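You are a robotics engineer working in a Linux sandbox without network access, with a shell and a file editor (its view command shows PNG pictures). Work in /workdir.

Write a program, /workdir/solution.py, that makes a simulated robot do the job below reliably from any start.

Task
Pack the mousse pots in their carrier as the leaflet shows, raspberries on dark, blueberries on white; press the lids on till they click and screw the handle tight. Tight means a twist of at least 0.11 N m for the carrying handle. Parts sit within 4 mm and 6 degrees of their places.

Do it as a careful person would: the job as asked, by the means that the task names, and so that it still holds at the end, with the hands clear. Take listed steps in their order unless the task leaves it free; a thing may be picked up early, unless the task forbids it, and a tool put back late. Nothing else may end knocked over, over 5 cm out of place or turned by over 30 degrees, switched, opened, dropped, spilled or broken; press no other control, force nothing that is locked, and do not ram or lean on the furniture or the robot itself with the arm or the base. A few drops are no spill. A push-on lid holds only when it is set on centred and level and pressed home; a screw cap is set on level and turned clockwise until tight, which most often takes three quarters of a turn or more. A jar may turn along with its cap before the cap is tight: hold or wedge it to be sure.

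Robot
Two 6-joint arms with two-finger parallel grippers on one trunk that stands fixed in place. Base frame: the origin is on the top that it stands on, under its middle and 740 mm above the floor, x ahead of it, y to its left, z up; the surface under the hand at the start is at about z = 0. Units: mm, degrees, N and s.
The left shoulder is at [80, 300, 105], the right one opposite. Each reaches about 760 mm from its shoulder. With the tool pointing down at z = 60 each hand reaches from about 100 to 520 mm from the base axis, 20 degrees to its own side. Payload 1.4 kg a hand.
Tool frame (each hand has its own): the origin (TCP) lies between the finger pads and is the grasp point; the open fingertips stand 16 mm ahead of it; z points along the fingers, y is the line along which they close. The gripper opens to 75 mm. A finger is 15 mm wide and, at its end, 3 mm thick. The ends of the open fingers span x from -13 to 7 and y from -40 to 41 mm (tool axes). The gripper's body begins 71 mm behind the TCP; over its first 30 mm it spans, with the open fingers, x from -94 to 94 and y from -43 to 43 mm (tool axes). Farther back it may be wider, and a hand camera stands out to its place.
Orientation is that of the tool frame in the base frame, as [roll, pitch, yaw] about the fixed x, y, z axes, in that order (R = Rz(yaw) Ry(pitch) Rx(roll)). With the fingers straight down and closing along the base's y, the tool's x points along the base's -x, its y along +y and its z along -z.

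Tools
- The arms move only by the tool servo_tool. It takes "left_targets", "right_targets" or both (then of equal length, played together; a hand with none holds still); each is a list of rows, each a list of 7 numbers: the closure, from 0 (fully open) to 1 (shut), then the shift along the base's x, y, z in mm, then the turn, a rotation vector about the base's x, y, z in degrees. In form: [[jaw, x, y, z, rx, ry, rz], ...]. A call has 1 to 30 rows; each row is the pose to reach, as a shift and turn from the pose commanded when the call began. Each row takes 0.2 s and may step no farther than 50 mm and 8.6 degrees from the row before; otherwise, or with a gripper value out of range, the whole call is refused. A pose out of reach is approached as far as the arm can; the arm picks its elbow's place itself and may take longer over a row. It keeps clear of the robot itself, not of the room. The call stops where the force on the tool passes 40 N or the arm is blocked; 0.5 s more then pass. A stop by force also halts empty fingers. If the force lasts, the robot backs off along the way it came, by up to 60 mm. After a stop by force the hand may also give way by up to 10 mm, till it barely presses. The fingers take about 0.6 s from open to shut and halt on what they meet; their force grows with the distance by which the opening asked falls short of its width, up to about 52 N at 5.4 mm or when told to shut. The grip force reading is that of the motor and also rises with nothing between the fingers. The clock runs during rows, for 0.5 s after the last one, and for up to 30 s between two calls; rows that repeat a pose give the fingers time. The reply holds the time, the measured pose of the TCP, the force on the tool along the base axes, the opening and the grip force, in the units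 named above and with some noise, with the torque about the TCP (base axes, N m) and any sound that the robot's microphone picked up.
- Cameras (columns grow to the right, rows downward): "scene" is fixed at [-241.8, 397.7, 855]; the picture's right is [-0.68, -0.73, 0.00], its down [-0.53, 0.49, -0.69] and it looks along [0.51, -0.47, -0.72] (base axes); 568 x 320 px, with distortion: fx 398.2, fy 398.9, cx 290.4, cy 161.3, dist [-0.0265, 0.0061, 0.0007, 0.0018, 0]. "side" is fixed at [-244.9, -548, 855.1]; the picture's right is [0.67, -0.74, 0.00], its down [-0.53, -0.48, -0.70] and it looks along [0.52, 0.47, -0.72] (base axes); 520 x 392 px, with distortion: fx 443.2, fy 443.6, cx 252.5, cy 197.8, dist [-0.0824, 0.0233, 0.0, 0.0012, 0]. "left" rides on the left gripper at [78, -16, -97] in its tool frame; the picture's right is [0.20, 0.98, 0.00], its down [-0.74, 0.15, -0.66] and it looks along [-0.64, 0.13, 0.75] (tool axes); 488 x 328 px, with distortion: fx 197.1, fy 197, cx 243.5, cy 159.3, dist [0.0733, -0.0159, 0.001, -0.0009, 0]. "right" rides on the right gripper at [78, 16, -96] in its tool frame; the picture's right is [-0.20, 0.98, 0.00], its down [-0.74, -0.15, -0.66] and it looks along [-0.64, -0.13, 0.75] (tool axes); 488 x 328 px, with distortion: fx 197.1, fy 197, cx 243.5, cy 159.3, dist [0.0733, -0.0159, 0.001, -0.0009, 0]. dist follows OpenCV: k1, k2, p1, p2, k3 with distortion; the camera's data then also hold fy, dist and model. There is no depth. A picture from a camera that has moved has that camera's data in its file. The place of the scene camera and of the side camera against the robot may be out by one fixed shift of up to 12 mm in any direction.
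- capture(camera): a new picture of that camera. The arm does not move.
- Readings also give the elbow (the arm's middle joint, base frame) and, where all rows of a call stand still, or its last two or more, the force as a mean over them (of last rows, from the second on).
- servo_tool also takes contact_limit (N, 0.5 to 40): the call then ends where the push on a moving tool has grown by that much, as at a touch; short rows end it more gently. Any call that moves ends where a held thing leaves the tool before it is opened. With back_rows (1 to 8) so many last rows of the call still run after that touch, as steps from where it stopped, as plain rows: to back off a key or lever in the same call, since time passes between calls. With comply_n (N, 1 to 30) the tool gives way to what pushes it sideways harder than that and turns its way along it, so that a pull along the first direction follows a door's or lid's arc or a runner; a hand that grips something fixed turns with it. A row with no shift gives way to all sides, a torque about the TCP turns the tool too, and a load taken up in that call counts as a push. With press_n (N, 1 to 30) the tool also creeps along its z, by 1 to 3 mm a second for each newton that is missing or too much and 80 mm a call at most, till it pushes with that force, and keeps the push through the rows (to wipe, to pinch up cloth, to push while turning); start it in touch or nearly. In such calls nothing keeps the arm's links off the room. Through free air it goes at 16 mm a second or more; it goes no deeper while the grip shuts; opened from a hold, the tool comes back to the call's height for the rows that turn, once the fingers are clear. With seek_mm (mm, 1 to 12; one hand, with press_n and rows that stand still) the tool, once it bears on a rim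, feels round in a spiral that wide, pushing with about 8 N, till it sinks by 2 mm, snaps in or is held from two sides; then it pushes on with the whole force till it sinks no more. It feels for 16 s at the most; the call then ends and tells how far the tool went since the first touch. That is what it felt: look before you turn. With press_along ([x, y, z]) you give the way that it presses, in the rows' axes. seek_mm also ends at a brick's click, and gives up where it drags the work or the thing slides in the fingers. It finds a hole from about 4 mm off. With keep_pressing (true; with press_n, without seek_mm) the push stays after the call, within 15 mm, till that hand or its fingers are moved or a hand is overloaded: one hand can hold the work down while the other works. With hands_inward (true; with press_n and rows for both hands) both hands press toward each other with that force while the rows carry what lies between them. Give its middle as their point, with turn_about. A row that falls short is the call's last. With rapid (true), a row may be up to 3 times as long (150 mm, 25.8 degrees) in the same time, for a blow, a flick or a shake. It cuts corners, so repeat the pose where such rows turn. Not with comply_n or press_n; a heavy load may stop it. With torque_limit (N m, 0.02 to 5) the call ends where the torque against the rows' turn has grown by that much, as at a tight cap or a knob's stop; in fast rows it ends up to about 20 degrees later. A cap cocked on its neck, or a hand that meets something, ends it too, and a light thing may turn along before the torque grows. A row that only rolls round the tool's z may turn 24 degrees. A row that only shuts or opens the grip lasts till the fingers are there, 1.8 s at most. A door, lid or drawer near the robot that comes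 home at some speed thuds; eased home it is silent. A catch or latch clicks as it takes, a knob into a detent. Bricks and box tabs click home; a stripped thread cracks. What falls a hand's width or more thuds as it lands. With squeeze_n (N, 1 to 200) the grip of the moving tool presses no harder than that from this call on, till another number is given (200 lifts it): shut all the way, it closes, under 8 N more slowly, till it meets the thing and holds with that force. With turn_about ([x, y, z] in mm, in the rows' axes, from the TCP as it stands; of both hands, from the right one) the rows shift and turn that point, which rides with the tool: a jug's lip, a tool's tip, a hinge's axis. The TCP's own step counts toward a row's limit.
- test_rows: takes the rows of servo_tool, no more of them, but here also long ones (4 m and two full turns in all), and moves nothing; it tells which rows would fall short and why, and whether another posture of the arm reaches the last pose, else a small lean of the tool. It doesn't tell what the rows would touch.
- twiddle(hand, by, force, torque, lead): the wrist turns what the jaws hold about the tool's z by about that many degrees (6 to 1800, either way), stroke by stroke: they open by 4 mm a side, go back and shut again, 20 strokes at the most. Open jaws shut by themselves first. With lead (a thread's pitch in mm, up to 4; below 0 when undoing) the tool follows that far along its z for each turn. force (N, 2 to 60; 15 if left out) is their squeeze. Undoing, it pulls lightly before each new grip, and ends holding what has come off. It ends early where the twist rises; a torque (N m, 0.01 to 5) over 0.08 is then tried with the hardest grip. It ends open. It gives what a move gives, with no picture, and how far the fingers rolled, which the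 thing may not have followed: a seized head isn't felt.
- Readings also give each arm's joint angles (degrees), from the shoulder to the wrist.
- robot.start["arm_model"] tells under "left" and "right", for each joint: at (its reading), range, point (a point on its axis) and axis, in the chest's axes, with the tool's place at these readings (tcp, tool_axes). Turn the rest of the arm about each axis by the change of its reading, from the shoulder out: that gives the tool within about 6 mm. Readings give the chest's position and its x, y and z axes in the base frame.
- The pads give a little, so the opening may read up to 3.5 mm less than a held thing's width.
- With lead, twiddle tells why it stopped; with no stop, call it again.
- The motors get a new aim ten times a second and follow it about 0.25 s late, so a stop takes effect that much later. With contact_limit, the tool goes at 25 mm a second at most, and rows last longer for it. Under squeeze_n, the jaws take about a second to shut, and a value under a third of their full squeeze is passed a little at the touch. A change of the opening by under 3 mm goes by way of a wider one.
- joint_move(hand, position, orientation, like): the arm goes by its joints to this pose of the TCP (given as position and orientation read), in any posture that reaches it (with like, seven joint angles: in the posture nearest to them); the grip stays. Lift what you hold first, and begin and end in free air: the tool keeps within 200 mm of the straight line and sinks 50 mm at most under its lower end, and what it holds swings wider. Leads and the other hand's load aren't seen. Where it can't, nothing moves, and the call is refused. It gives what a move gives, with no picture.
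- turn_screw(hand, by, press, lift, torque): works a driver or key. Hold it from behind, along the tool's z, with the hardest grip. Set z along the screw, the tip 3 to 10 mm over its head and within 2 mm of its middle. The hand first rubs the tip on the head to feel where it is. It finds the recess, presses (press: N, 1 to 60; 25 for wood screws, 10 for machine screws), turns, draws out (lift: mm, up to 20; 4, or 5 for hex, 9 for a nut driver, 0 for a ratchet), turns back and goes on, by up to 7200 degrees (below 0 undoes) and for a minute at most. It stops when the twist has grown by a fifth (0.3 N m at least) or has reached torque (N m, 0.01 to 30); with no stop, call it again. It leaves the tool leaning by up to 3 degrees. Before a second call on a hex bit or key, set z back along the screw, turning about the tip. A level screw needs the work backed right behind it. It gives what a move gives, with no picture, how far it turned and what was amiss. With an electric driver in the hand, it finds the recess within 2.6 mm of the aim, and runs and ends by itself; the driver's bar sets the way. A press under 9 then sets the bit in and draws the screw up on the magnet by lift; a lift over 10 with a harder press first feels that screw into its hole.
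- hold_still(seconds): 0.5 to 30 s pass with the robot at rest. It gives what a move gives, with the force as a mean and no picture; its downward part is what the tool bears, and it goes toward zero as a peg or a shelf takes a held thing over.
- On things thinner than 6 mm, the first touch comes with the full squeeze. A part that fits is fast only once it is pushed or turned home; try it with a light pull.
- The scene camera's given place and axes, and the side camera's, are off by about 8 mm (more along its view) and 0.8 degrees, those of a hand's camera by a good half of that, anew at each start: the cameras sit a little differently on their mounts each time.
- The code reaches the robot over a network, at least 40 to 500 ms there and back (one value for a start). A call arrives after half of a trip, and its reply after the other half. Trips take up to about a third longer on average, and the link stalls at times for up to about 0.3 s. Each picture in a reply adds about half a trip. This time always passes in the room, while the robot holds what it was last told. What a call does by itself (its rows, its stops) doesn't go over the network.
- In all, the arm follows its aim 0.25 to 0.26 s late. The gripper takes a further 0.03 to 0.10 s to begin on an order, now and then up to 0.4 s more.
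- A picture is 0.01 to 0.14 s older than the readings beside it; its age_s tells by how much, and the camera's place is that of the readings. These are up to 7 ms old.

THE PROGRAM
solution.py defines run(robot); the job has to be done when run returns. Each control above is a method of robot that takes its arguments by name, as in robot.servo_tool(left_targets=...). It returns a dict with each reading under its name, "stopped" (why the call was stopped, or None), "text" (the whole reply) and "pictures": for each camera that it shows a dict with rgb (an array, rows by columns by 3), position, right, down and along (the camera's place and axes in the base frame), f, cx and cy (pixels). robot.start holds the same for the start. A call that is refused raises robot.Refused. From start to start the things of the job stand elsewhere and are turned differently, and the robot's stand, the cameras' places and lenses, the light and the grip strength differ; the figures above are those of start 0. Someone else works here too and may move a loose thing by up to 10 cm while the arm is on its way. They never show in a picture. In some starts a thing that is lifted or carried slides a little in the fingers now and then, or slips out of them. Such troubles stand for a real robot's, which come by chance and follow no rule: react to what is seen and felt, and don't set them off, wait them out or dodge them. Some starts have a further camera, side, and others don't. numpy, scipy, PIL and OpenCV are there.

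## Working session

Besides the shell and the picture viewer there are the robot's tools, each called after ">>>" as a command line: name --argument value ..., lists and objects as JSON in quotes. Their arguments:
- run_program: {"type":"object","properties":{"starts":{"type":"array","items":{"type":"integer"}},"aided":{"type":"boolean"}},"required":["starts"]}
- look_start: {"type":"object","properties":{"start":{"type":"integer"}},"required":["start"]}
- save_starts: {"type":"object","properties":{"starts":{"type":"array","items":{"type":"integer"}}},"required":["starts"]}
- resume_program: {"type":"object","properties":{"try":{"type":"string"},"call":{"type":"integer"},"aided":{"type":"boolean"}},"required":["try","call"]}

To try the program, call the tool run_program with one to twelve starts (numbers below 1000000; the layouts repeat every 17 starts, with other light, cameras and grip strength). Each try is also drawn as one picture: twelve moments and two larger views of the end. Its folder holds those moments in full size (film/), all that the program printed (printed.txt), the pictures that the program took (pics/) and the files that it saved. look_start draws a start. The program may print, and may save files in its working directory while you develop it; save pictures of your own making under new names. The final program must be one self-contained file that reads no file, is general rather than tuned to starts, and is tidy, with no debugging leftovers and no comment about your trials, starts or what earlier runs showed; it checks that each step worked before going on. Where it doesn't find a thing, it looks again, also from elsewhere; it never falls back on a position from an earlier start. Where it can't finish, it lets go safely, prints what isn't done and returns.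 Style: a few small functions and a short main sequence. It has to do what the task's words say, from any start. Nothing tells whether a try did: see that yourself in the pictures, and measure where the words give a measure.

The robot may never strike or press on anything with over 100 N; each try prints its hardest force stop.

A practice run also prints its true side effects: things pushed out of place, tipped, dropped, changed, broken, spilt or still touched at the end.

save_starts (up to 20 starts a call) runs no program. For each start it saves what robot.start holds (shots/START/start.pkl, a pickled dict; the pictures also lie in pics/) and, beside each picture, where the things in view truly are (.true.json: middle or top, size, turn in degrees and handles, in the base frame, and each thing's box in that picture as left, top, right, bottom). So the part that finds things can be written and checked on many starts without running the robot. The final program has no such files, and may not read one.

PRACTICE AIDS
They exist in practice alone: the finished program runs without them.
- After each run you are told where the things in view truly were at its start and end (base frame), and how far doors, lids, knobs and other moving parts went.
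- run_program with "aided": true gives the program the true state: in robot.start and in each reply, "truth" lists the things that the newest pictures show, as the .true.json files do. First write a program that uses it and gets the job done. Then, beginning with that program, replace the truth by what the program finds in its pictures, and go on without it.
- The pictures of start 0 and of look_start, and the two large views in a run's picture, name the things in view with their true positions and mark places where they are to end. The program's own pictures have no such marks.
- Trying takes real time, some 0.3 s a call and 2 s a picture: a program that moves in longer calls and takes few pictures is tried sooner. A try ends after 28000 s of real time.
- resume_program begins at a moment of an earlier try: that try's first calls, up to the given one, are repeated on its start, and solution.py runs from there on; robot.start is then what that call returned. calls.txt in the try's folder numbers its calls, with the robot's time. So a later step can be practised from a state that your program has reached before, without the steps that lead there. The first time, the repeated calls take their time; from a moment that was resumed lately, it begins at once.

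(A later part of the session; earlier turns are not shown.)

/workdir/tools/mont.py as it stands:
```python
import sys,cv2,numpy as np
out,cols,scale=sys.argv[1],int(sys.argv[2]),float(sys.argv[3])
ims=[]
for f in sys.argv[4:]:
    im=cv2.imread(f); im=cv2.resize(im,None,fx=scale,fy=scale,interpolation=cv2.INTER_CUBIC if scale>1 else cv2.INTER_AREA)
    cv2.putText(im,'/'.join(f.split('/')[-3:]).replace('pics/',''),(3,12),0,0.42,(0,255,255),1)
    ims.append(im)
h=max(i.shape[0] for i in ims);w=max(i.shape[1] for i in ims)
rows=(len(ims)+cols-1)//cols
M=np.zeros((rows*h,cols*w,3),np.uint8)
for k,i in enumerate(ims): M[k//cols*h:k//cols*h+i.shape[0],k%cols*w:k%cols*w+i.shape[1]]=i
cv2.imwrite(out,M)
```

View /workdir/v/a.png

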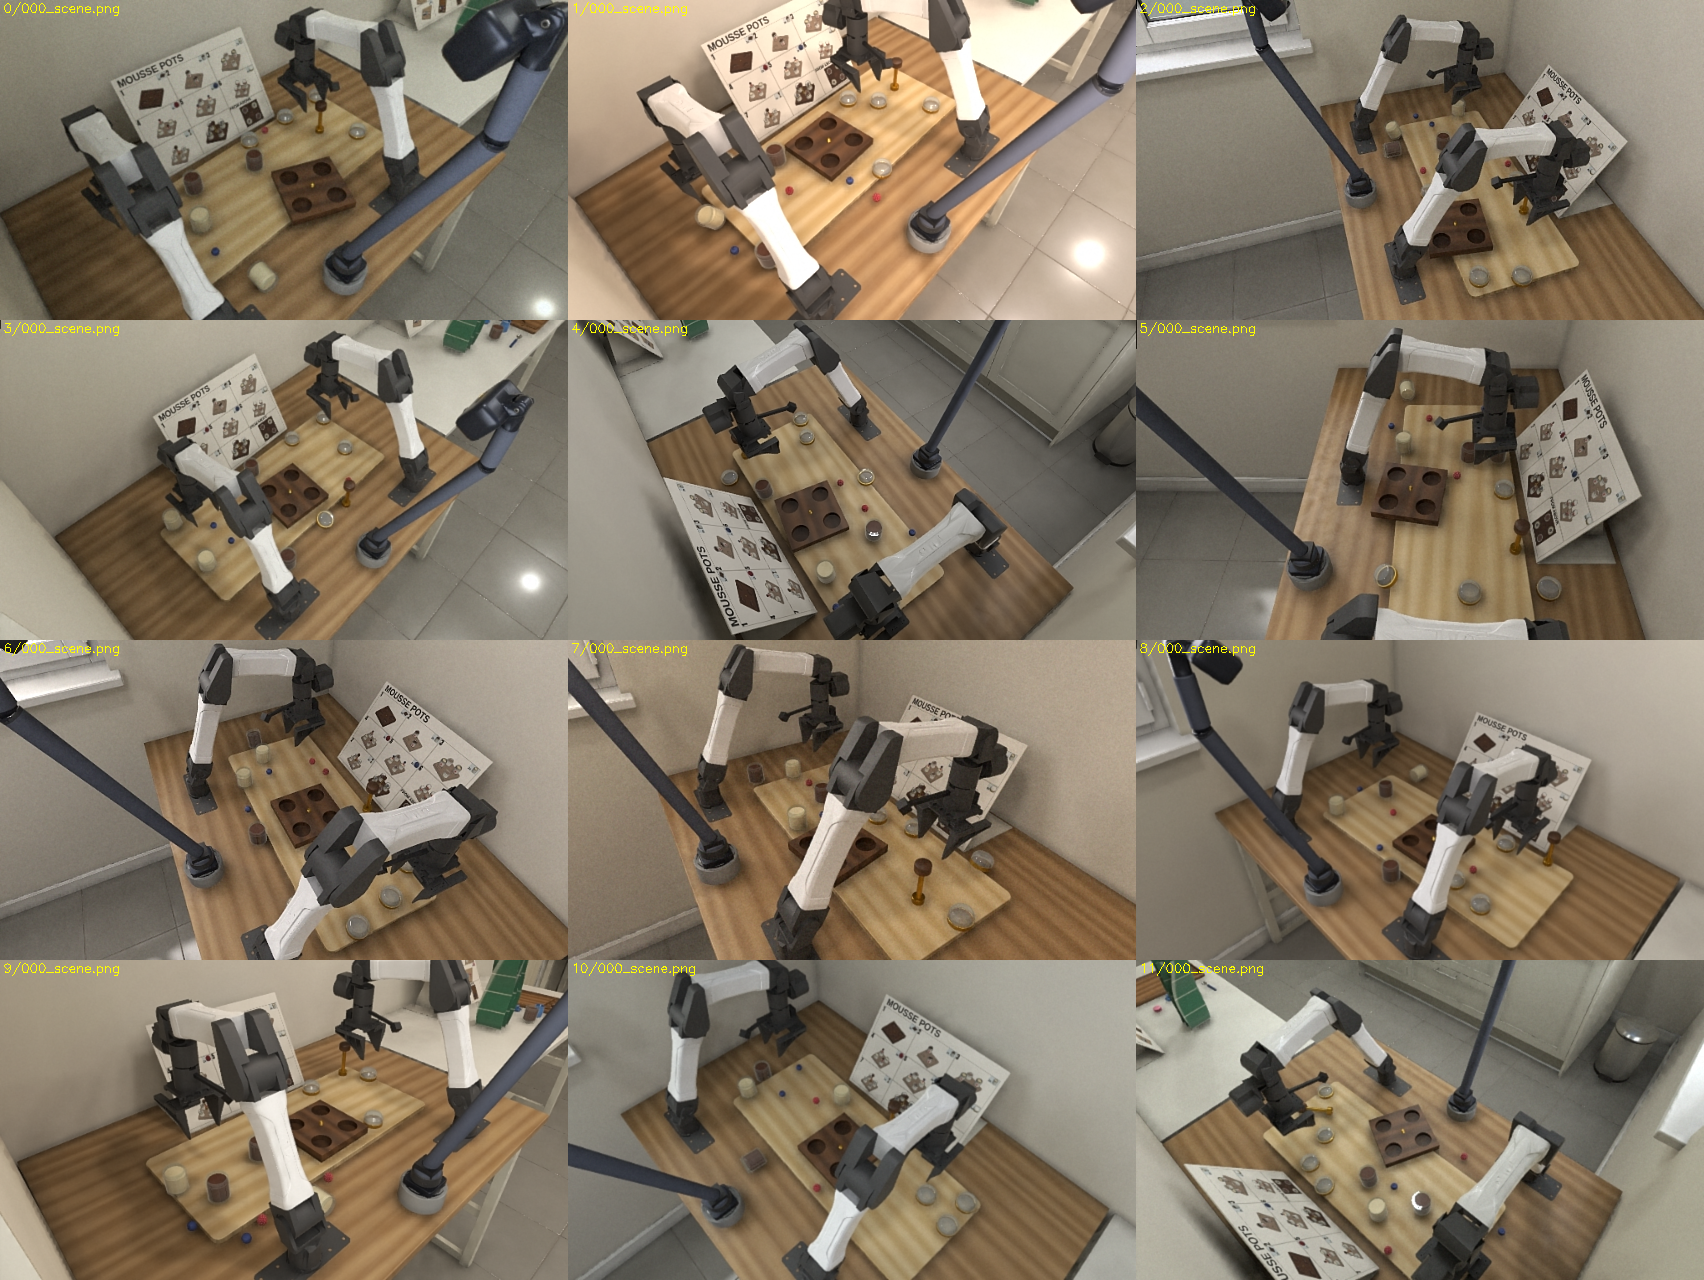

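View /workdir/v/b.png

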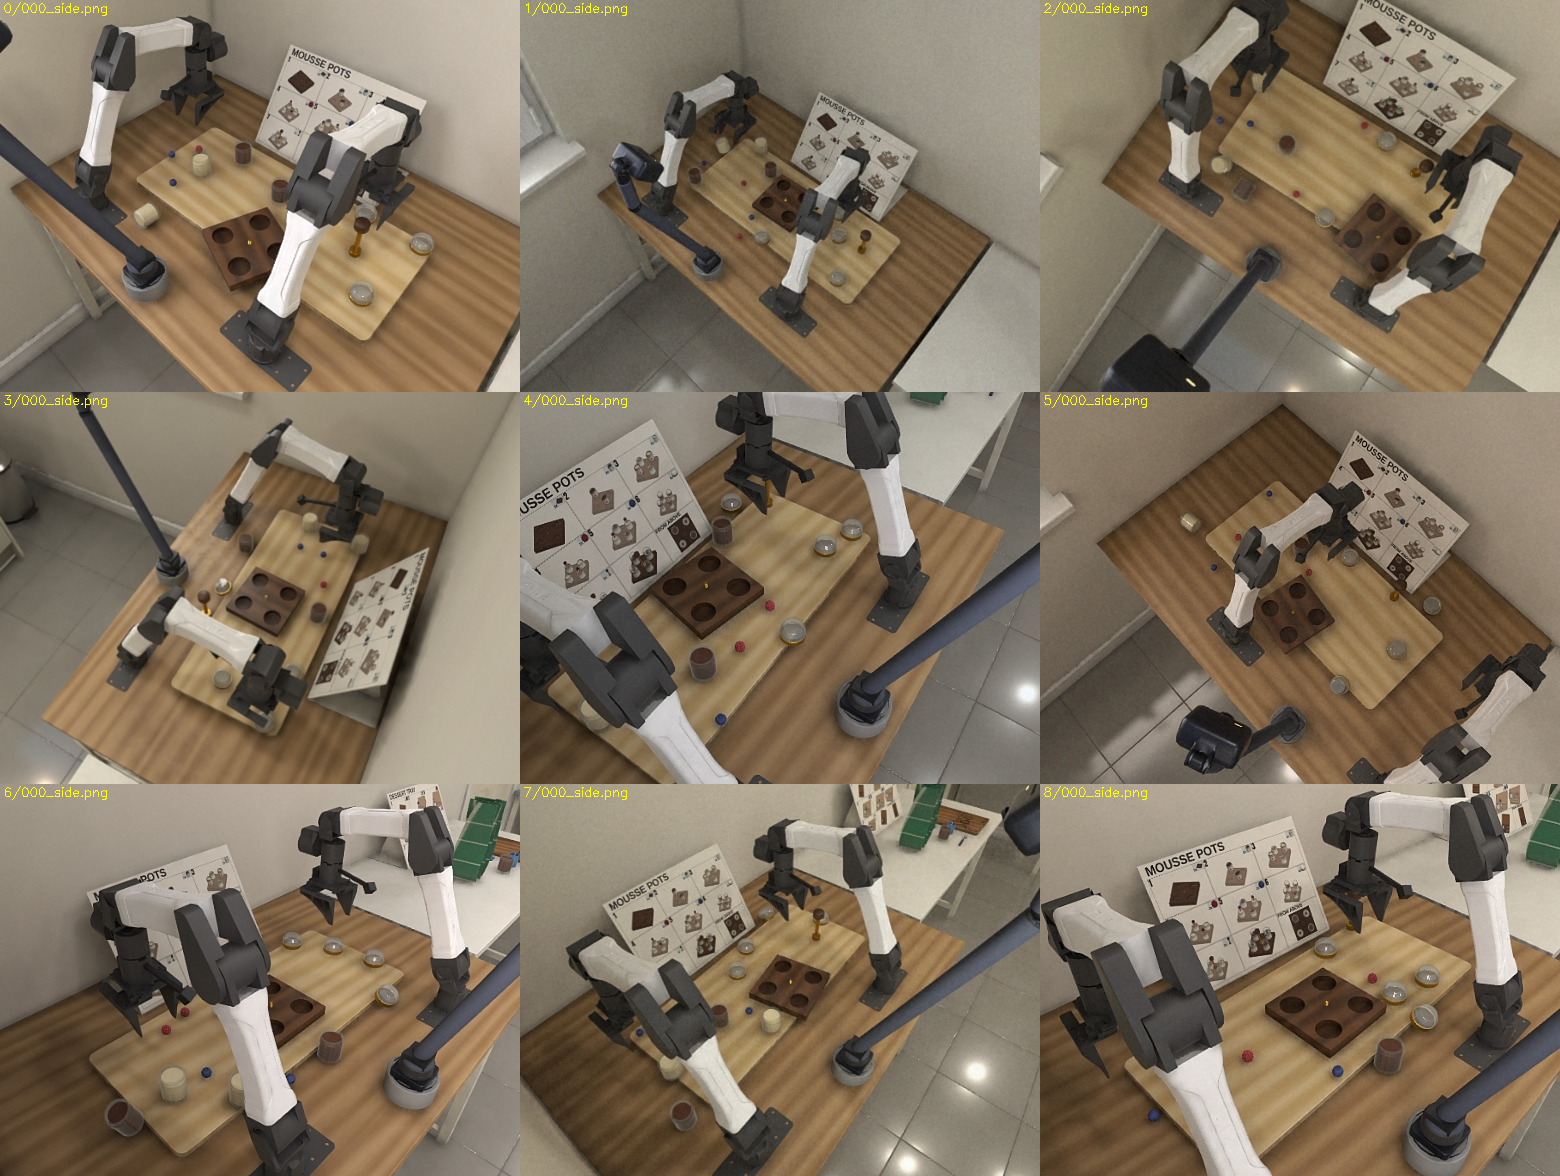

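```bash
cd /workdir; cat > tools/lst2.py <<'E'
import json,sys,glob
for s in map(int,sys.argv[1:]):
    T={}
    for f in glob.glob(f'shots/{s}/pics/*.true.json'):
        for t in json.load(open(f))['things']: T[(t['name'],tuple(t['centre']))]=t
    o=[]
    for (n,c),t in sorted(T.items()):
        n={'pot carrier':'CAR','dark mousse pot':'D','white mousse pot':'W','raspberry':'r','blueberry':'b','dome lid':'L','carrying handle':'H','maple board':'B','mousse pot leaflet':'LF'}[n]
        o.append(f"{n}({c[0]:.0f},{c[1]:.0f},{c[2]:.0f}"+(f" y{t['yaw']:.0f}" if n in('CAR',) or t['tilt']>4 else '')+(f" T{t['tilt']}" if t['tilt']>0 else '')+")")
    print(s,len(T),' '.join(o))
E
python3 tools/lst2.py $(seq 0 19)
cat > tools/plot.py <<'E'
import json,sys,glob,cv2,numpy as np
ims=[]
for s in range(17):
    T={}
    for f in glob.glob(f'shots/{s}/pics/*.true.json'):
        for t in json.load(open(f))['things']: T[(t['name'],tuple(t['centre']))]=t
    k=0.36
    im=np.full((int(780*k),int(1500*k),3),200,np.uint8)
    P=lambda x,y:(int((750-y)*k),int((750-x)*k))
    for (n,c),t in sorted(T.items(),key=lambda a:-a[1]['size'][0]):
        if n in('pot carrier','maple board','mousse pot leaflet'):
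            a=np.radians(t['yaw']);u=np.array([np.cos(a),np.sin(a)]);v=np.array([-u[1],u[0]])
            pts=[P(*(np.array(c[:2])+u*i*t['size'][0]/2+v*j*t['size'][1]/2)) for i,j in((1,1),(1,-1),(-1,-1),(-1,1))]
            cv2.fillPoly(im,[np.array(pts)],{'pot carrier':(30,50,90),'maple board':(130,190,220),'mousse pot leaflet':(240,240,240)}[n])
        else:
            col={'dark mousse pot':(20,30,50),'white mousse pot':(255,255,255),'raspberry':(0,0,255),'blueberry':(255,0,0),'dome lid':(150,150,100),'carrying handle':(0,140,255)}[n]
            cv2.circle(im,P(*c[:2]),int(t['size'][0]/2*k),col,-1)
            if t['tilt']>4 and 'berry' not in n: cv2.putText(im,str(t['tilt']),P(c[0]-20,c[1]-30),0,0.4,(200,0,200),1)
    for y in(300,-300): cv2.circle(im,P(60,y),int(35*k),(0,0,0),2)
    cv2.putText(im,str(s),(3,15),0,0.6,(0,0,0),2); im[-1]=0; im[:,-1]=0
    ims.append(im)
ims.append(ims[0]*0)
cv2.imwrite('v/lay.png',np.vstack([np.hstack(ims[i:i+3]) for i in range(0,18,3)]))
E
python3 tools/plot.py
```

```text
0 16 b(242,190,24) b(317,284,24) H(378,-305,72 T1) D(397,-59,44) D(443,116,44) L(287,-381,31) L(483,-110,31) L(490,-263,31) L(499,-414,31) B(351,-76,8) LF(637,-50,133) CAR(220,-115,33 y-113) r(386,242,25) r(490,-177,25) W(115,149,26 y85 T88) W(329,169,44)
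1 16 b(235,22,24) b(302,342,9) H(390,-350,72) D(220,299,44) D(431,106,44) L(198,-63,31) L(248,-354,31) L(380,-259,31) L(456,-202,31) B(353,-65,8) LF(631,-115,133) CAR(364,-29,33 y93) r(156,6,10) r(327,149,25) W(401,333,35 y-94 T22) W(495,216,44)
2 16 b(279,345,9 y45 T180) b(317,258,24) H(453,-223,72) D(141,164,26 y104 T88) D(317,129,44) L(203,-73,31) L(239,-396,31) L(346,-428,31) L(487,-105,31) B(358,-70,8) LF(642,-60,133) CAR(235,-225,33 y171) r(215,31,25) r(494,-26,25) W(169,257,35 y38 T22) W(436,299,44)
3 15 b(325,273,24) b(405,276,24) H(170,-83,57) D(159,200,29) D(474,50,44) L(172,18,24 y67 T20) L(317,-251,31) L(470,-310,31) L(480,-151,31) B(353,40,8) LF(636,20,133) CAR(315,29,33 y175) r(449,165,25) W(316,371,44) W(500,357,44)
4 16 b(197,164,24) b(494,210,24) H(475,-383,72) D(289,99,44) D(486,-212,44) L(195,-69,31) L(242,-408,31) L(267,-323,31) L(558,-337,16) B(353,-60,8) LF(633,-23,133) CAR(409,-57,33 y-101) r(263,19,25) r(273,-101,25) W(379,287,44) W(467,120,44)
5 16 b(154,511,9) b(452,582,24) H(490,59,72) D(391,363,44) D(474,367,44) L(179,-18,26 y58 T27) L(373,-58,31) L(481,240,31) L(556,-39,16) B(353,240,8) LF(633,241,133) CAR(229,226,33 y-99) r(274,532,25) r(355,292,25) W(196,677,26 y-168 T88) W(201,401,44)
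6 16 b(178,150,10 y67 T111) b(297,263,24) H(505,-15,72) D(167,37,29) D(311,439,35 y-8 T21) L(175,-203,25 y79 T22) L(281,-309,31) L(395,-281,31) L(494,-221,31) B(353,40,8) LF(652,35,133) CAR(333,40,33 y-90) r(452,246,25) r(470,180,25) W(206,252,44) W(304,335,44)
7 15 b(303,37,24) b(480,272,24) H(334,-337,72) D(221,349,29) D(342,110,44) L(373,-424,31) L(428,-52,31) L(479,-150,31) L(541,-330,24 y-72 T20) B(354,-75,8) LF(640,-60,133) CAR(268,-106,33 y101) r(347,210,25) W(226,35,44) W(329,289,44)
8 16 b(203,8,24) b(353,297,10 y6 T112) H(510,-371,72) D(164,-87,29) D(392,200,44) L(180,-225,25 y-7 T23) L(251,-335,31) L(266,-234,31) L(480,-245,31) B(350,-91,8) LF(652,-130,133) CAR(330,-92,33 y-87) r(332,-242,25) r(341,104,25) W(219,241,44) W(559,209,26 y92 T88)
9 16 b(166,357,9 y54 T180) b(265,423,10 y-169 T72) H(479,-276,72) D(290,337,44) D(336,189,44) L(238,-130,31) L(407,-319,31) L(471,-122,31) L(482,28,31) B(353,40,8) LF(636,52,133) CAR(306,5,33 y-180) r(177,111,10) r(182,305,10) W(130,192,26 y-87 T88) W(372,393,44)
10 16 b(338,191,24) b(447,242,24) H(501,-128,72) D(134,56,26 y-97 T88) D(346,306,29) L(289,-219,31) L(379,-435,31) L(405,-345,31) L(463,-431,31) B(353,-90,8) LF(640,-110,133) CAR(333,-89,33 y-92) r(209,-128,25) r(398,97,25) W(266,271,44) W(462,47,44)
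11 16 b(264,335,9) b(361,29,24) H(335,-365,31 y-152 T87) D(353,129,44) D(392,-41,44) L(259,-405,31) L(379,-260,31) L(473,-216,31) L(492,-125,31) B(353,-60,8) LF(640,-60,133) CAR(214,-72,33 y153) r(146,120,10 y-90 T90) r(500,140,25) W(385,304,44) W(444,49,44)
12 16 b(202,328,9) b(455,287,24) H(508,-334,72) D(274,294,44) D(379,244,44) L(234,-204,31) L(250,-361,31) L(316,-229,31) L(455,-402,31) B(353,-60,8) LF(648,-53,133) CAR(333,-60,33 y-90) r(161,110,10) r(180,206,10) W(199,-16,44) W(494,14,44)
13 16 b(202,-180,24) b(341,116,24) H(291,-469,72) D(227,302,29) D(305,298,29) L(179,-386,26 y75 T25) L(245,-282,31) L(354,-293,31) L(459,-383,31) B(353,-110,8) LF(629,-94,133) CAR(395,-89,33 y-166) r(211,-75,25) r(226,66,25) W(166,229,29) W(383,231,44)
14 16 b(274,157,24) b(521,180,10 y5 T72) H(186,-214,72) D(201,236,44) D(488,118,44) L(263,-234,31) L(391,-327,31) L(460,-73,31) L(478,-166,31) B(342,-77,8) LF(650,-76,133) CAR(276,-62,33 y173) r(323,208,25) r(410,194,25) W(121,97,26 y92 T88) W(336,272,44)
15 16 b(370,190,24) b(529,279,9) H(165,-120,57) D(158,315,29) D(214,440,35 y72 T20) L(196,60,31) L(349,-181,31) L(415,-304,31) L(502,-268,31) B(353,39,8) LF(630,34,133) CAR(333,39,33 y-90) r(313,443,10) r(498,144,25) W(168,228,29) W(385,395,44)
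16 16 b(306,139,24) b(317,303,24) H(452,-361,72) D(417,304,44) D(512,217,44) L(218,-203,31) L(327,-243,31) L(459,-204,31) L(472,-118,31) B(353,-60,8) LF(648,-58,133) CAR(333,-60,33 y-90) r(246,305,25) r(501,-45,25) W(130,48,26 y90 T88) W(421,113,44)
17 16 b(242,190,24) b(317,284,24) H(378,-309,73 T3) D(397,-59,44) D(443,116,44) L(287,-381,31) L(483,-110,31) L(490,-263,31) L(499,-414,31) B(351,-76,8) LF(637,-50,133) CAR(220,-115,33 y-113) r(386,242,25) r(490,-177,25) W(115,149,26 y85 T88) W(329,169,44)
18 16 b(235,22,24) b(302,342,9) H(390,-350,72) D(220,299,44) D(431,106,44) L(198,-63,31) L(248,-354,31) L(380,-259,31) L(456,-202,31) B(353,-65,8) LF(631,-115,133) CAR(364,-29,33 y93) r(156,6,10) r(327,149,25) W(401,333,35 y-94 T22) W(495,216,44)
19 16 b(279,345,9 y45 T180) b(317,258,24) H(453,-223,72) D(141,164,26 y104 T88) D(317,129,44) L(203,-73,31) L(239,-396,31) L(346,-428,31) L(487,-105,31) B(358,-70,8) LF(642,-60,133) CAR(235,-225,33 y171) r(215,31,25) r(494,-26,25) W(169,257,35 y38 T22) W(436,299,44)
```

View /workdir/v/lay.png

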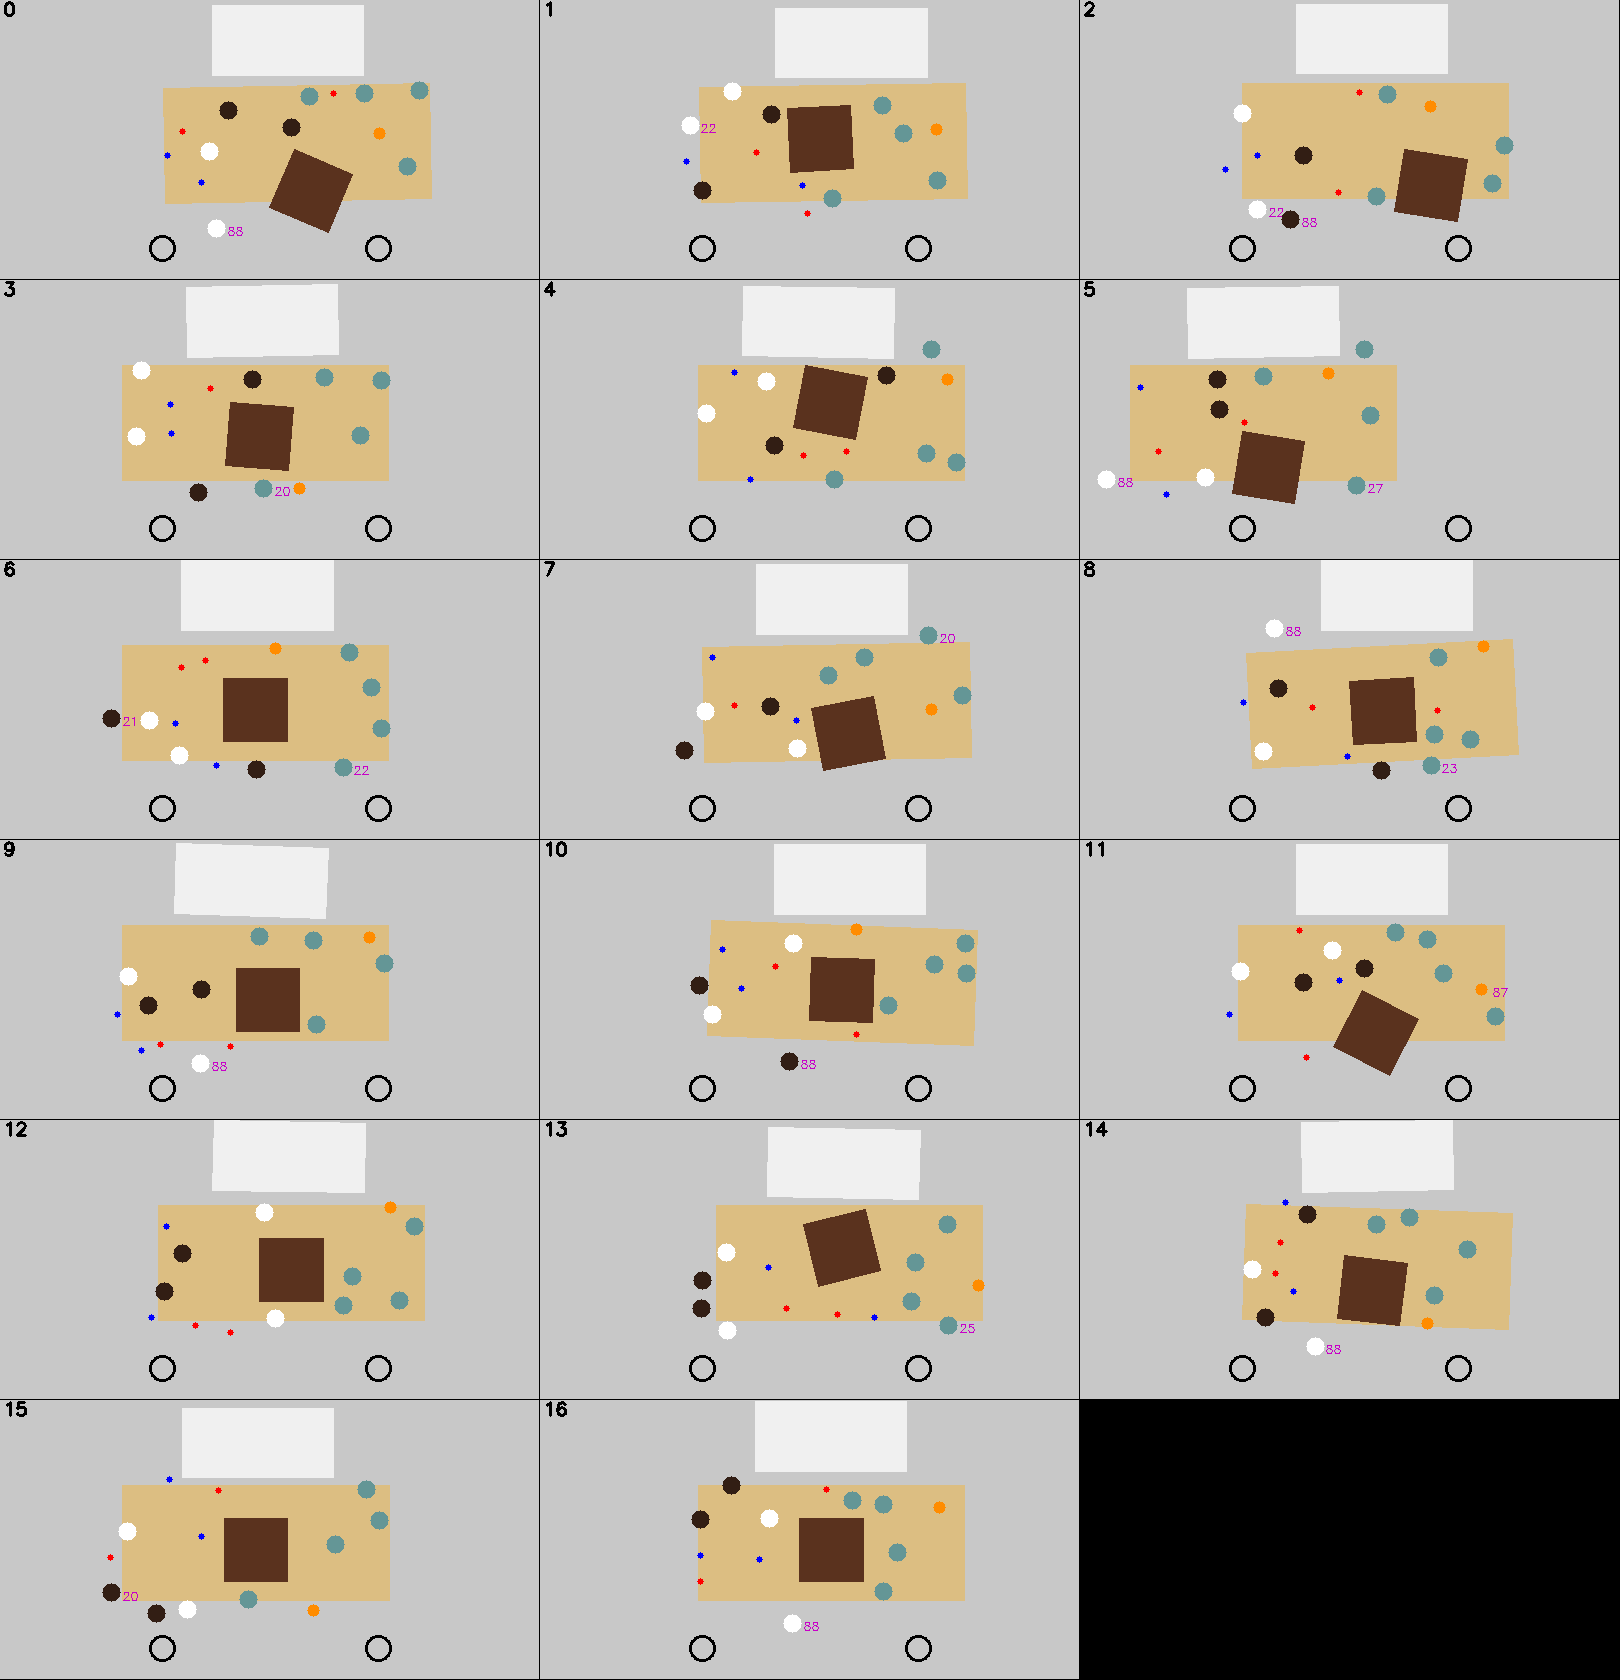

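>>> look_start --start 11

```text
time_s: 0.0
left_position: [396.8, 296.1, 116.1]
left_orientation: [-179.7, -0.9, -179.9]
left_ft_force: [0.8, -0.3, -0.1]
left_torque: [0.04, -0.02, 0.01]
left_grip_width: 75.1
left_gripper_force: 0.0
left_joint angles: [0.5, 25.3, 0.0, 75.8, 79.8, 89.7, 0.6]
left_elbow: [192.9, 299.1, 344.0]
right_position: [396.4, -296.1, 122.2]
right_orientation: [179.5, -1.7, -180.0]
right_ft_force: [0.5, -0.4, 1.1]
right_torque: [0.0, -0.02, -0.02]
right_grip_width: 75.1
right_gripper_force: 0.1
right_joint angles: [0.4, 26.1, 0.0, 73.4, 82.2, 89.5, 0.4]
right_elbow: [195.9, -299.1, 342.1]
chest position: [-0.1, 0.0, 105.0]
chest axes: [[1.0, 0.0, 0.0], [0.0, 1.0, 0.0], [0.0, 0.0, 1.0]]
pictures: runs/002_start11/pics/000_scene.png, runs/002_start11/pics/000_right.png, runs/002_start11/pics/000_left.png, runs/002_start11/pics/000_side.png
```

```bash
cd /workdir; ls runs runs/*; python3 tools/mont.py v/a.png 2 1.6 runs/002_start11/pics/000_{scene,side,left,right}.png
```

```text
runs:
002_start11

runs/002_start11:
pics
```

View /workdir/v/a.png

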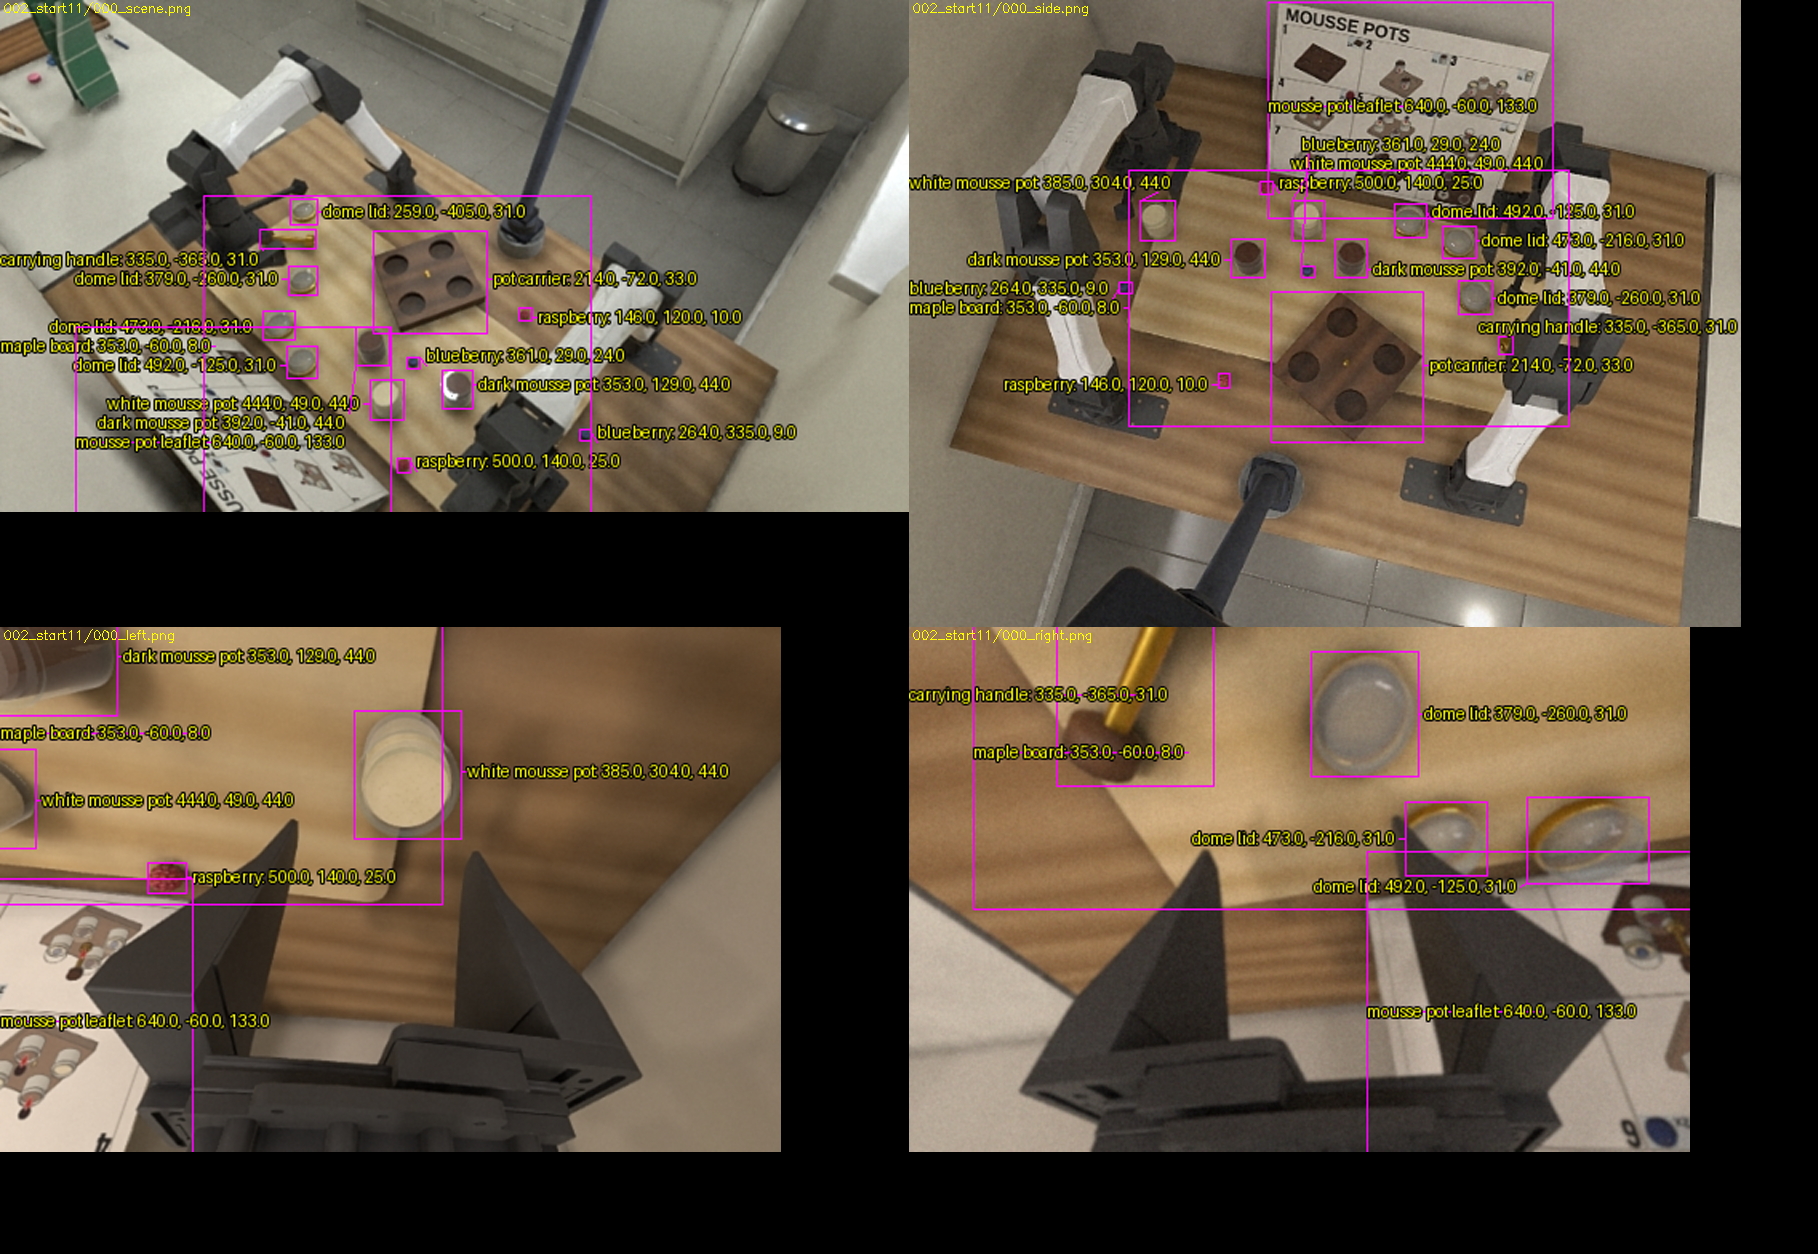

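```bash
cd /workdir; mkdir -p src; python3 - <<'E'
import pickle,numpy as np
for s in range(20):
    d=pickle.load(open(f'shots/{s}/start.pkl','rb'))
    m=d['arm_model']; P=d['pictures']
    print(s,d['chest position'],m['left']['point'][0],m['right']['point'][0],d['left_position'],d['right_position'],[(c,p['rgb'].shape[:2],p['f'],p['cx'],p['cy'],p['dist'][:2].tolist()) for c,p in P.items() if c in('left',)], P['left']['f']==P['right']['f'],[(P[c]['position'].round().tolist(),P[c]['f'],P[c].get('model')) for c in('scene',)])
E
cat > src/kin.py <<'E'
import numpy as np, cv2, time, pickle
from scipy.spatial.transform import Rotation as Rot
SIDE={'left':1,'right':-1}
LIM=np.array([[-148,148],[-88,118],[2,175],[-88,88],[-88,88],[-118,118]],float)
def rot(axis,deg):
    a=np.array({'x':(1,0,0),'y':(0,1,0),'z':(0,0,1)}[axis] if isinstance(axis,str) else axis,float)
    return Rot.from_rotvec(a/np.linalg.norm(a)*np.radians(deg)).as_matrix()
DOWN=np.diag([-1.,1,-1])
def ik(hand,p,R):
    w=np.array(p,float)-166.4*R[:,2]-44*R[:,0]-[60,300*SIDE[hand],105]
    q1=np.arctan2(w[1],w[0]); A=rot('z',-np.degrees(q1))@R
    z=A[:,2]; q5=np.arcsin(np.clip(z[1],-1,1)); s=np.arctan2(z[0],z[2])%(2*np.pi)
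    B=rot('y',np.degrees(s))@rot('x',-np.degrees(q5)); C=B.T@A; q6=np.arctan2(C[1,0],C[0,0])
    r=np.hypot(w[0],w[1])-20-74*np.sin(s); h=w[2]-74*np.cos(s)
    c=(r*r+h*h-264**2-252.2**2)/(2*264*252.2)
    if abs(c)>1: return None
    e=np.arccos(c); q2=np.arctan2(r,h)-np.arctan2(252.2*np.sin(e),264+252.2*c)
    q3=e+np.radians(13.77)
    return np.degrees([q1,q2,q3,s-q2-q3,q5,q6])
def margin(hand,p,R):
    q=ik(hand,p,R)
    return -99 if q is None else min((q-LIM[:,0]).min(),(LIM[:,1]-q).min())
def pose(r,h): return np.array(r[h+'_position'],float),Rot.from_euler('xyz',r[h+'_orientation'],degrees=True).as_matrix()
def toolR(yaw,lean=0): return rot('z',yaw)@rot('y',-lean)@DOWN
E
python3 - <<'E'
import sys; sys.path.insert(0,'/workdir/src')
from kin import *
d=pickle.load(open('/workdir/shots/0/start.pkl','rb'))
for h in SIDE: print(ik(h,*pose(d,h)).round(2),d[h+'_joint angles'])
print('max z for radius (from J1 axis) x (yaw,lean)')
for r in range(60,640,40):
    o=[]
    for yaw,lean in[(0,0),(60,0),(90,0),(110,0),(0,10),(0,20),(0,30),(0,45),(0,-20),(0,-45),(90,45)]:
        zs=[z for z in range(0,600,4) if margin('left',[60+r,300,z],toolR(yaw,lean))>0]
        o.append(f'{min(zs):3d}-{max(zs):3d}' if zs else '   -   ')
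    print(r,' '.join(o))
E
```

```text
0 [0.1, -0.1, 105.0] [60.0, 300.0, -40.9] [60.0, -300.0, -40.9] [397.4, 295.7, 111.8] [396.3, -296.2, 124.2] [('left', (328, 488), 197.1, 243.5, 159.3, [0.0733, -0.0159])] True [([-242.0, 398.0, 855.0], 398.2, 'radial')]
1 [0.0, -0.2, 104.9] [60.0, 300.0, -40.9] [60.0, -300.0, -40.9] [397.7, 296.1, 114.5] [387.5, -220.3, 120.8] [('left', (328, 488), 197.1, 243.5, 159.3, [0.0733, -0.0159])] True [([-170.0, 426.0, 811.0], 379.5, 'radial')]
2 [0.1, -0.0, 105.1] [60.0, 300.0, -40.9] [60.0, -300.0, -40.9] [397.9, 296.1, 111.5] [397.7, -296.6, 120.4] [('left', (328, 488), 197.1, 243.5, 159.3, [0.0733, -0.0159])] True [([-45.0, -935.0, 995.0], 423.0, 'radial')]
3 [-0.2, 0.2, 105.0] [60.0, 300.0, -40.9] [60.0, -300.0, -40.9] [393.5, 295.7, 115.6] [398.1, -296.0, 120.2] [('left', (328, 488), 197.1, 243.5, 159.3, [0.0733, -0.0159])] True [([-256.0, 591.0, 1137.0], 423.0, 'radial')]
4 [-0.0, 0.1, 105.1] [60.0, 300.0, -40.9] [60.0, -300.0, -40.9] [397.2, 296.4, 119.0] [396.6, -295.8, 124.8] [('left', (328, 488), 197.1, 243.5, 159.3, [0.0733, -0.0159])] True [([544.0, 386.0, 926.0], 330.9, 'radial')]
5 [0.2, 0.1, 105.2] [60.0, 300.0, -40.9] [60.0, -300.0, -40.9] [399.2, 296.1, 124.5] [395.7, -296.4, 125.3] [('left', (328, 488), 197.1, 243.5, 159.3, [0.0733, -0.0159])] True [([298.0, -456.0, 880.0], 409.5, 'radial')]
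6 [0.1, -0.0, 105.0] [60.0, 300.0, -40.9] [60.0, -300.0, -40.9] [396.5, 296.0, 118.1] [396.6, -295.8, 120.8] [('left', (328, 488), 197.1, 243.5, 159.3, [0.0733, -0.0159])] True [([28.0, -506.0, 782.0], 326.2, 'radial')]
7 [-0.0, -0.0, 105.1] [60.0, 300.0, -40.9] [60.0, -300.0, -40.9] [396.3, 295.4, 115.1] [397.1, -295.9, 120.4] [('left', (328, 488), 197.1, 243.5, 159.3, [0.0733, -0.0159])] True [([-66.0, -710.0, 652.0], 373.2, 'radial')]
8 [0.0, 0.1, 104.8] [60.0, 300.0, -40.9] [60.0, -300.0, -40.9] [396.8, 295.9, 115.9] [396.5, -295.7, 121.0] [('left', (328, 488), 197.1, 243.5, 159.3, [0.0733, -0.0159])] True [([-343.0, -724.0, 892.0], 423.0, 'radial')]
9 [-0.2, 0.1, 105.0] [60.0, 300.0, -40.9] [60.0, -300.0, -40.9] [395.7, 296.1, 129.0] [393.9, -296.0, 123.3] [('left', (328, 488), 197.1, 243.5, 159.3, [0.0733, -0.0159])] True [([-266.0, 617.0, 645.0], 398.0, 'radial')]
10 [-0.1, -0.0, 104.8] [60.0, 300.0, -40.9] [60.0, -300.0, -40.9] [396.7, 296.1, 115.7] [398.2, -296.3, 120.7] [('left', (328, 488), 197.1, 243.5, 159.3, [0.0733, -0.0159])] True [([5.0, -477.0, 924.0], 363.5, 'radial')]
11 [-0.1, 0.0, 105.0] [60.0, 300.0, -40.9] [60.0, -300.0, -40.9] [396.8, 296.1, 116.1] [396.4, -296.1, 122.2] [('left', (328, 488), 197.1, 243.5, 159.3, [0.0733, -0.0159])] True [([605.0, 356.0, 893.0], 325.4, 'radial')]
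12 [0.1, 0.1, 105.0] [60.0, 300.0, -40.9] [60.0, -300.0, -40.9] [393.0, 296.3, 115.1] [396.9, -295.9, 120.8] [('left', (328, 488), 197.1, 243.5, 159.3, [0.0733, -0.0159])] True [([-128.0, -632.0, 686.0], 410.5, 'radial')]
13 [-0.1, -0.0, 105.0] [60.0, 300.0, -40.9] [60.0, -300.0, -40.9] [398.2, 295.5, 114.7] [397.5, -296.1, 120.1] [('left', (328, 488), 197.1, 243.5, 159.3, [0.0733, -0.0159])] True [([-159.0, -470.0, 892.0], 329.3, 'radial')]
14 [0.1, 0.1, 104.9] [60.0, 300.0, -40.9] [60.0, -300.0, -40.9] [395.2, 296.1, 117.7] [397.6, -295.9, 120.7] [('left', (328, 488), 197.1, 243.5, 159.3, [0.0733, -0.0159])] True [([579.0, -692.0, 1111.0], 418.9, 'radial')]
15 [-0.1, 0.1, 105.1] [60.0, 300.0, -40.9] [60.0, -300.0, -40.9] [397.3, 295.8, 114.7] [398.5, -295.6, 120.0] [('left', (328, 488), 197.1, 243.5, 159.3, [0.0733, -0.0159])] True [([-21.0, -562.0, 826.0], 391.9, 'radial')]
16 [-0.1, 0.1, 105.0] [60.0, 300.0, -40.9] [60.0, -300.0, -40.9] [398.2, 295.6, 107.4] [397.8, -295.7, 120.2] [('left', (328, 488), 197.1, 243.5, 159.3, [0.0733, -0.0159])] True [([-39.0, -416.0, 893.0], 386.7, 'radial')]
17 [-0.0, 0.0, 104.9] [60.0, 300.0, -40.9] [60.0, -300.0, -40.9] [397.4, 295.4, 111.8] [396.2, -296.5, 124.1] [('left', (328, 488), 197.1, 243.5, 159.3, [0.0733, -0.0159])] True [([-57.0, 412.0, 945.0], 379.7, 'radial')]
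18 [-0.0, 0.0, 105.0] [60.0, 300.0, -40.9] [60.0, -300.0, -40.9] [397.9, 296.4, 114.4] [387.2, -220.5, 121.0] [('left', (328, 488), 197.1, 243.5, 159.3, [0.0733, -0.0159])] True [([-51.0, -511.0, 828.0], 309.4, 'radial')]
19 [-0.1, -0.1, 104.9] [60.0, 300.0, -40.9] [60.0, -300.0, -40.9] [398.1, 296.4, 114.3] [397.7, -296.4, 120.4] [('left', (328, 488), 197.1, 243.5, 159.3, [0.0733, -0.0159])] True [([-40.0, 418.0, 881.0], 333.9, 'radial')]
[-0.47 25.27 76.73 78.8  -0.41 -0.47] [0.5, 25.3, 0.0, 76.7, 78.8, 89.6, 0.5]
[ 0.42 25.68 73.41 82.21  0.31  0.52] [0.4, 25.7, 0.0, 73.4, 82.2, 89.7, 0.5]
max z for radius (from J1 axis) x (yaw,lean)
60   0-120   0-112   0- 96   0- 80   0-132   0-148   8-172    -      0-104   0- 88    -   
100   0-148   0-140   0-124   0-112   0-168   0-192   0-224  64-288   0-116   0- 80    -   
140   0-164   0-160   0-148   0-140   0-192   0-220   0-256   0-324   0-120   0- 64    -   
180   0-176   0-172   0-164   0-160   0-204   0-240   0-280   0-348   0-116   0- 44    -   
220   0-180   0-176   0-176   0-172   0-216   0-252   0-296   0-364   0-108   0-  8    -   
260   0-176   0-176   0-180   0-176   0-216   0-260   0-304   0-376   0- 96    -      0-120
300   0-168   0-172   0-176   0-176   0-212   0-256   0-304   0-376   0- 72    -      0-124
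340   0-152   0-160   0-168   0-172   0-200   0-252   0-300   0-372   0- 36    -      0-120
380   0-128   0-140   0-152   0-160   0-184   0-236   0-288   0-364    -       -      0-108
420   0- 88   0-112   0-128   0-136   0-156   0-216   0-272   0-348    -       -      0- 84
460   0- 32   0- 64   0- 92   0-108   0-116   0-184   0-244   0-320    -       -      0- 48
500    -       -      0- 36   0- 60   0- 44   0-132   0-200   0-288    -       -       -   
540    -       -       -       -       -      0- 56   0-148   0-252    -       -       -   
580    -       -       -       -       -       -      0- 68   0-200    -       -       -   
620    -       -       -       -       -       -       -      0-132    -       -       -   
```

```bash
cd /workdir; cat > src/mv.py <<'E'
class Bot:
    def __init__(s,robot):
        s.r=robot; s.last=robot.start; s.jaw={'left':0.,'right':0.}; s.log=[]
        s.cmd={h:pose(s.last,h) for h in SIDE}
    def call(s,name,**k):
        t=time.time(); r=getattr(s.r,name)(**k); s.dt=time.time()-t
        if 'left_position' in r: s.last=r
        s.log.append((name,k,r)); return r
    def go(s,h,p,R,jaw=None,v=30,w=7,hold=0,quiet=False,**k):
        p0,R0=s.cmd[h]; d=np.array(p,float)-p0; rv=Rot.from_matrix(R@R0.T).as_rotvec(degrees=True)
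        if jaw is not None: s.jaw[h]=jaw
        n=int(max(1,np.ceil(max(np.linalg.norm(d)/v,np.linalg.norm(rv)/w))))
        rows=[[s.jaw[h],*(d*i/n),*(rv*i/n)] for i in range(1,n+1)]; rows+=rows[-1:]*hold
        r=s.call('servo_tool',**{h+'_targets':[[float(x) for x in q] for q in rows]},**k)
        s.cmd[h]=(np.array(p,float),R); pm,Rm=pose(r,h)
        if r['stopped']: s.cmd[h]=(pm,Rm)
        if not quiet: print(h,np.round(p),'err',(pm-p).round(1),Rot.from_matrix(Rm@R.T).as_rotvec(degrees=True).round(1),'F',r[h+'_ft_force'],'w',r[h+'_grip_width'],r['stopped'],'t',r['time_s'],'real %.1f'%s.dt,list(r.get('pictures',{})))
        return r
    def save(s): pickle.dump(s.log,open('log.pkl','wb'))
E
cat > src/e1.py <<'E'
def run(robot):
    b=Bot(robot)
    r=b.go('left',[380,296,200],toolR(0,20)); print(r['text']); print(r.keys())
    b.go('right',[380,-296,200],toolR(0,20))
    r=b.call('capture',camera='left'); print(r['text'],r.keys(),b.dt); print(r['truth'][:2])
    b.go('right',[400,-150,240],toolR(15,30))
    b.go('right',[480,-70,220],toolR(8,30))
    b.call('capture',camera='right')
    b.go('right',[520,-150,150],toolR(8,35))
    b.call('capture',camera='right')
    b.go('right',[450,-70,300],toolR(8,55))
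    b.call('capture',camera='right')
    b.go('right',[540,-70,280],toolR(8,55))
    b.call('capture',camera='right')
    b.go('right',[540,-150,180],toolR(8,50))
    b.call('capture',camera='right')
    b.go('right',[400,-150,240],toolR(15,30))
    b.go('right',[333,-60,130],toolR(40,5))
    b.call('capture',camera='right')
    b.go('right',[250,-361,90],toolR(0,0))
    b.call('capture',camera='right')
    b.go('right',[250,-361,70],toolR(0,30))
    b.call('capture',camera='right')
    b.go('right',[440,-334,120],toolR(0,40))
    b.call('capture',camera='right')
    b.go('left',[274,294,110],toolR(0,0))
    b.call('capture',camera='left')
    b.go('left',[274,294,100],toolR(0,35))
    b.call('capture',camera='left')
    b.go('left',[300,100,100],toolR(-30,45))
    b.go('left',[420,50,60],toolR(-30,45))
    b.call('capture',camera='left')
    b.call('capture',camera='scene')
    b.save()
E
cat src/kin.py src/mv.py src/e1.py > solution.py
```

```text
(no output)
```

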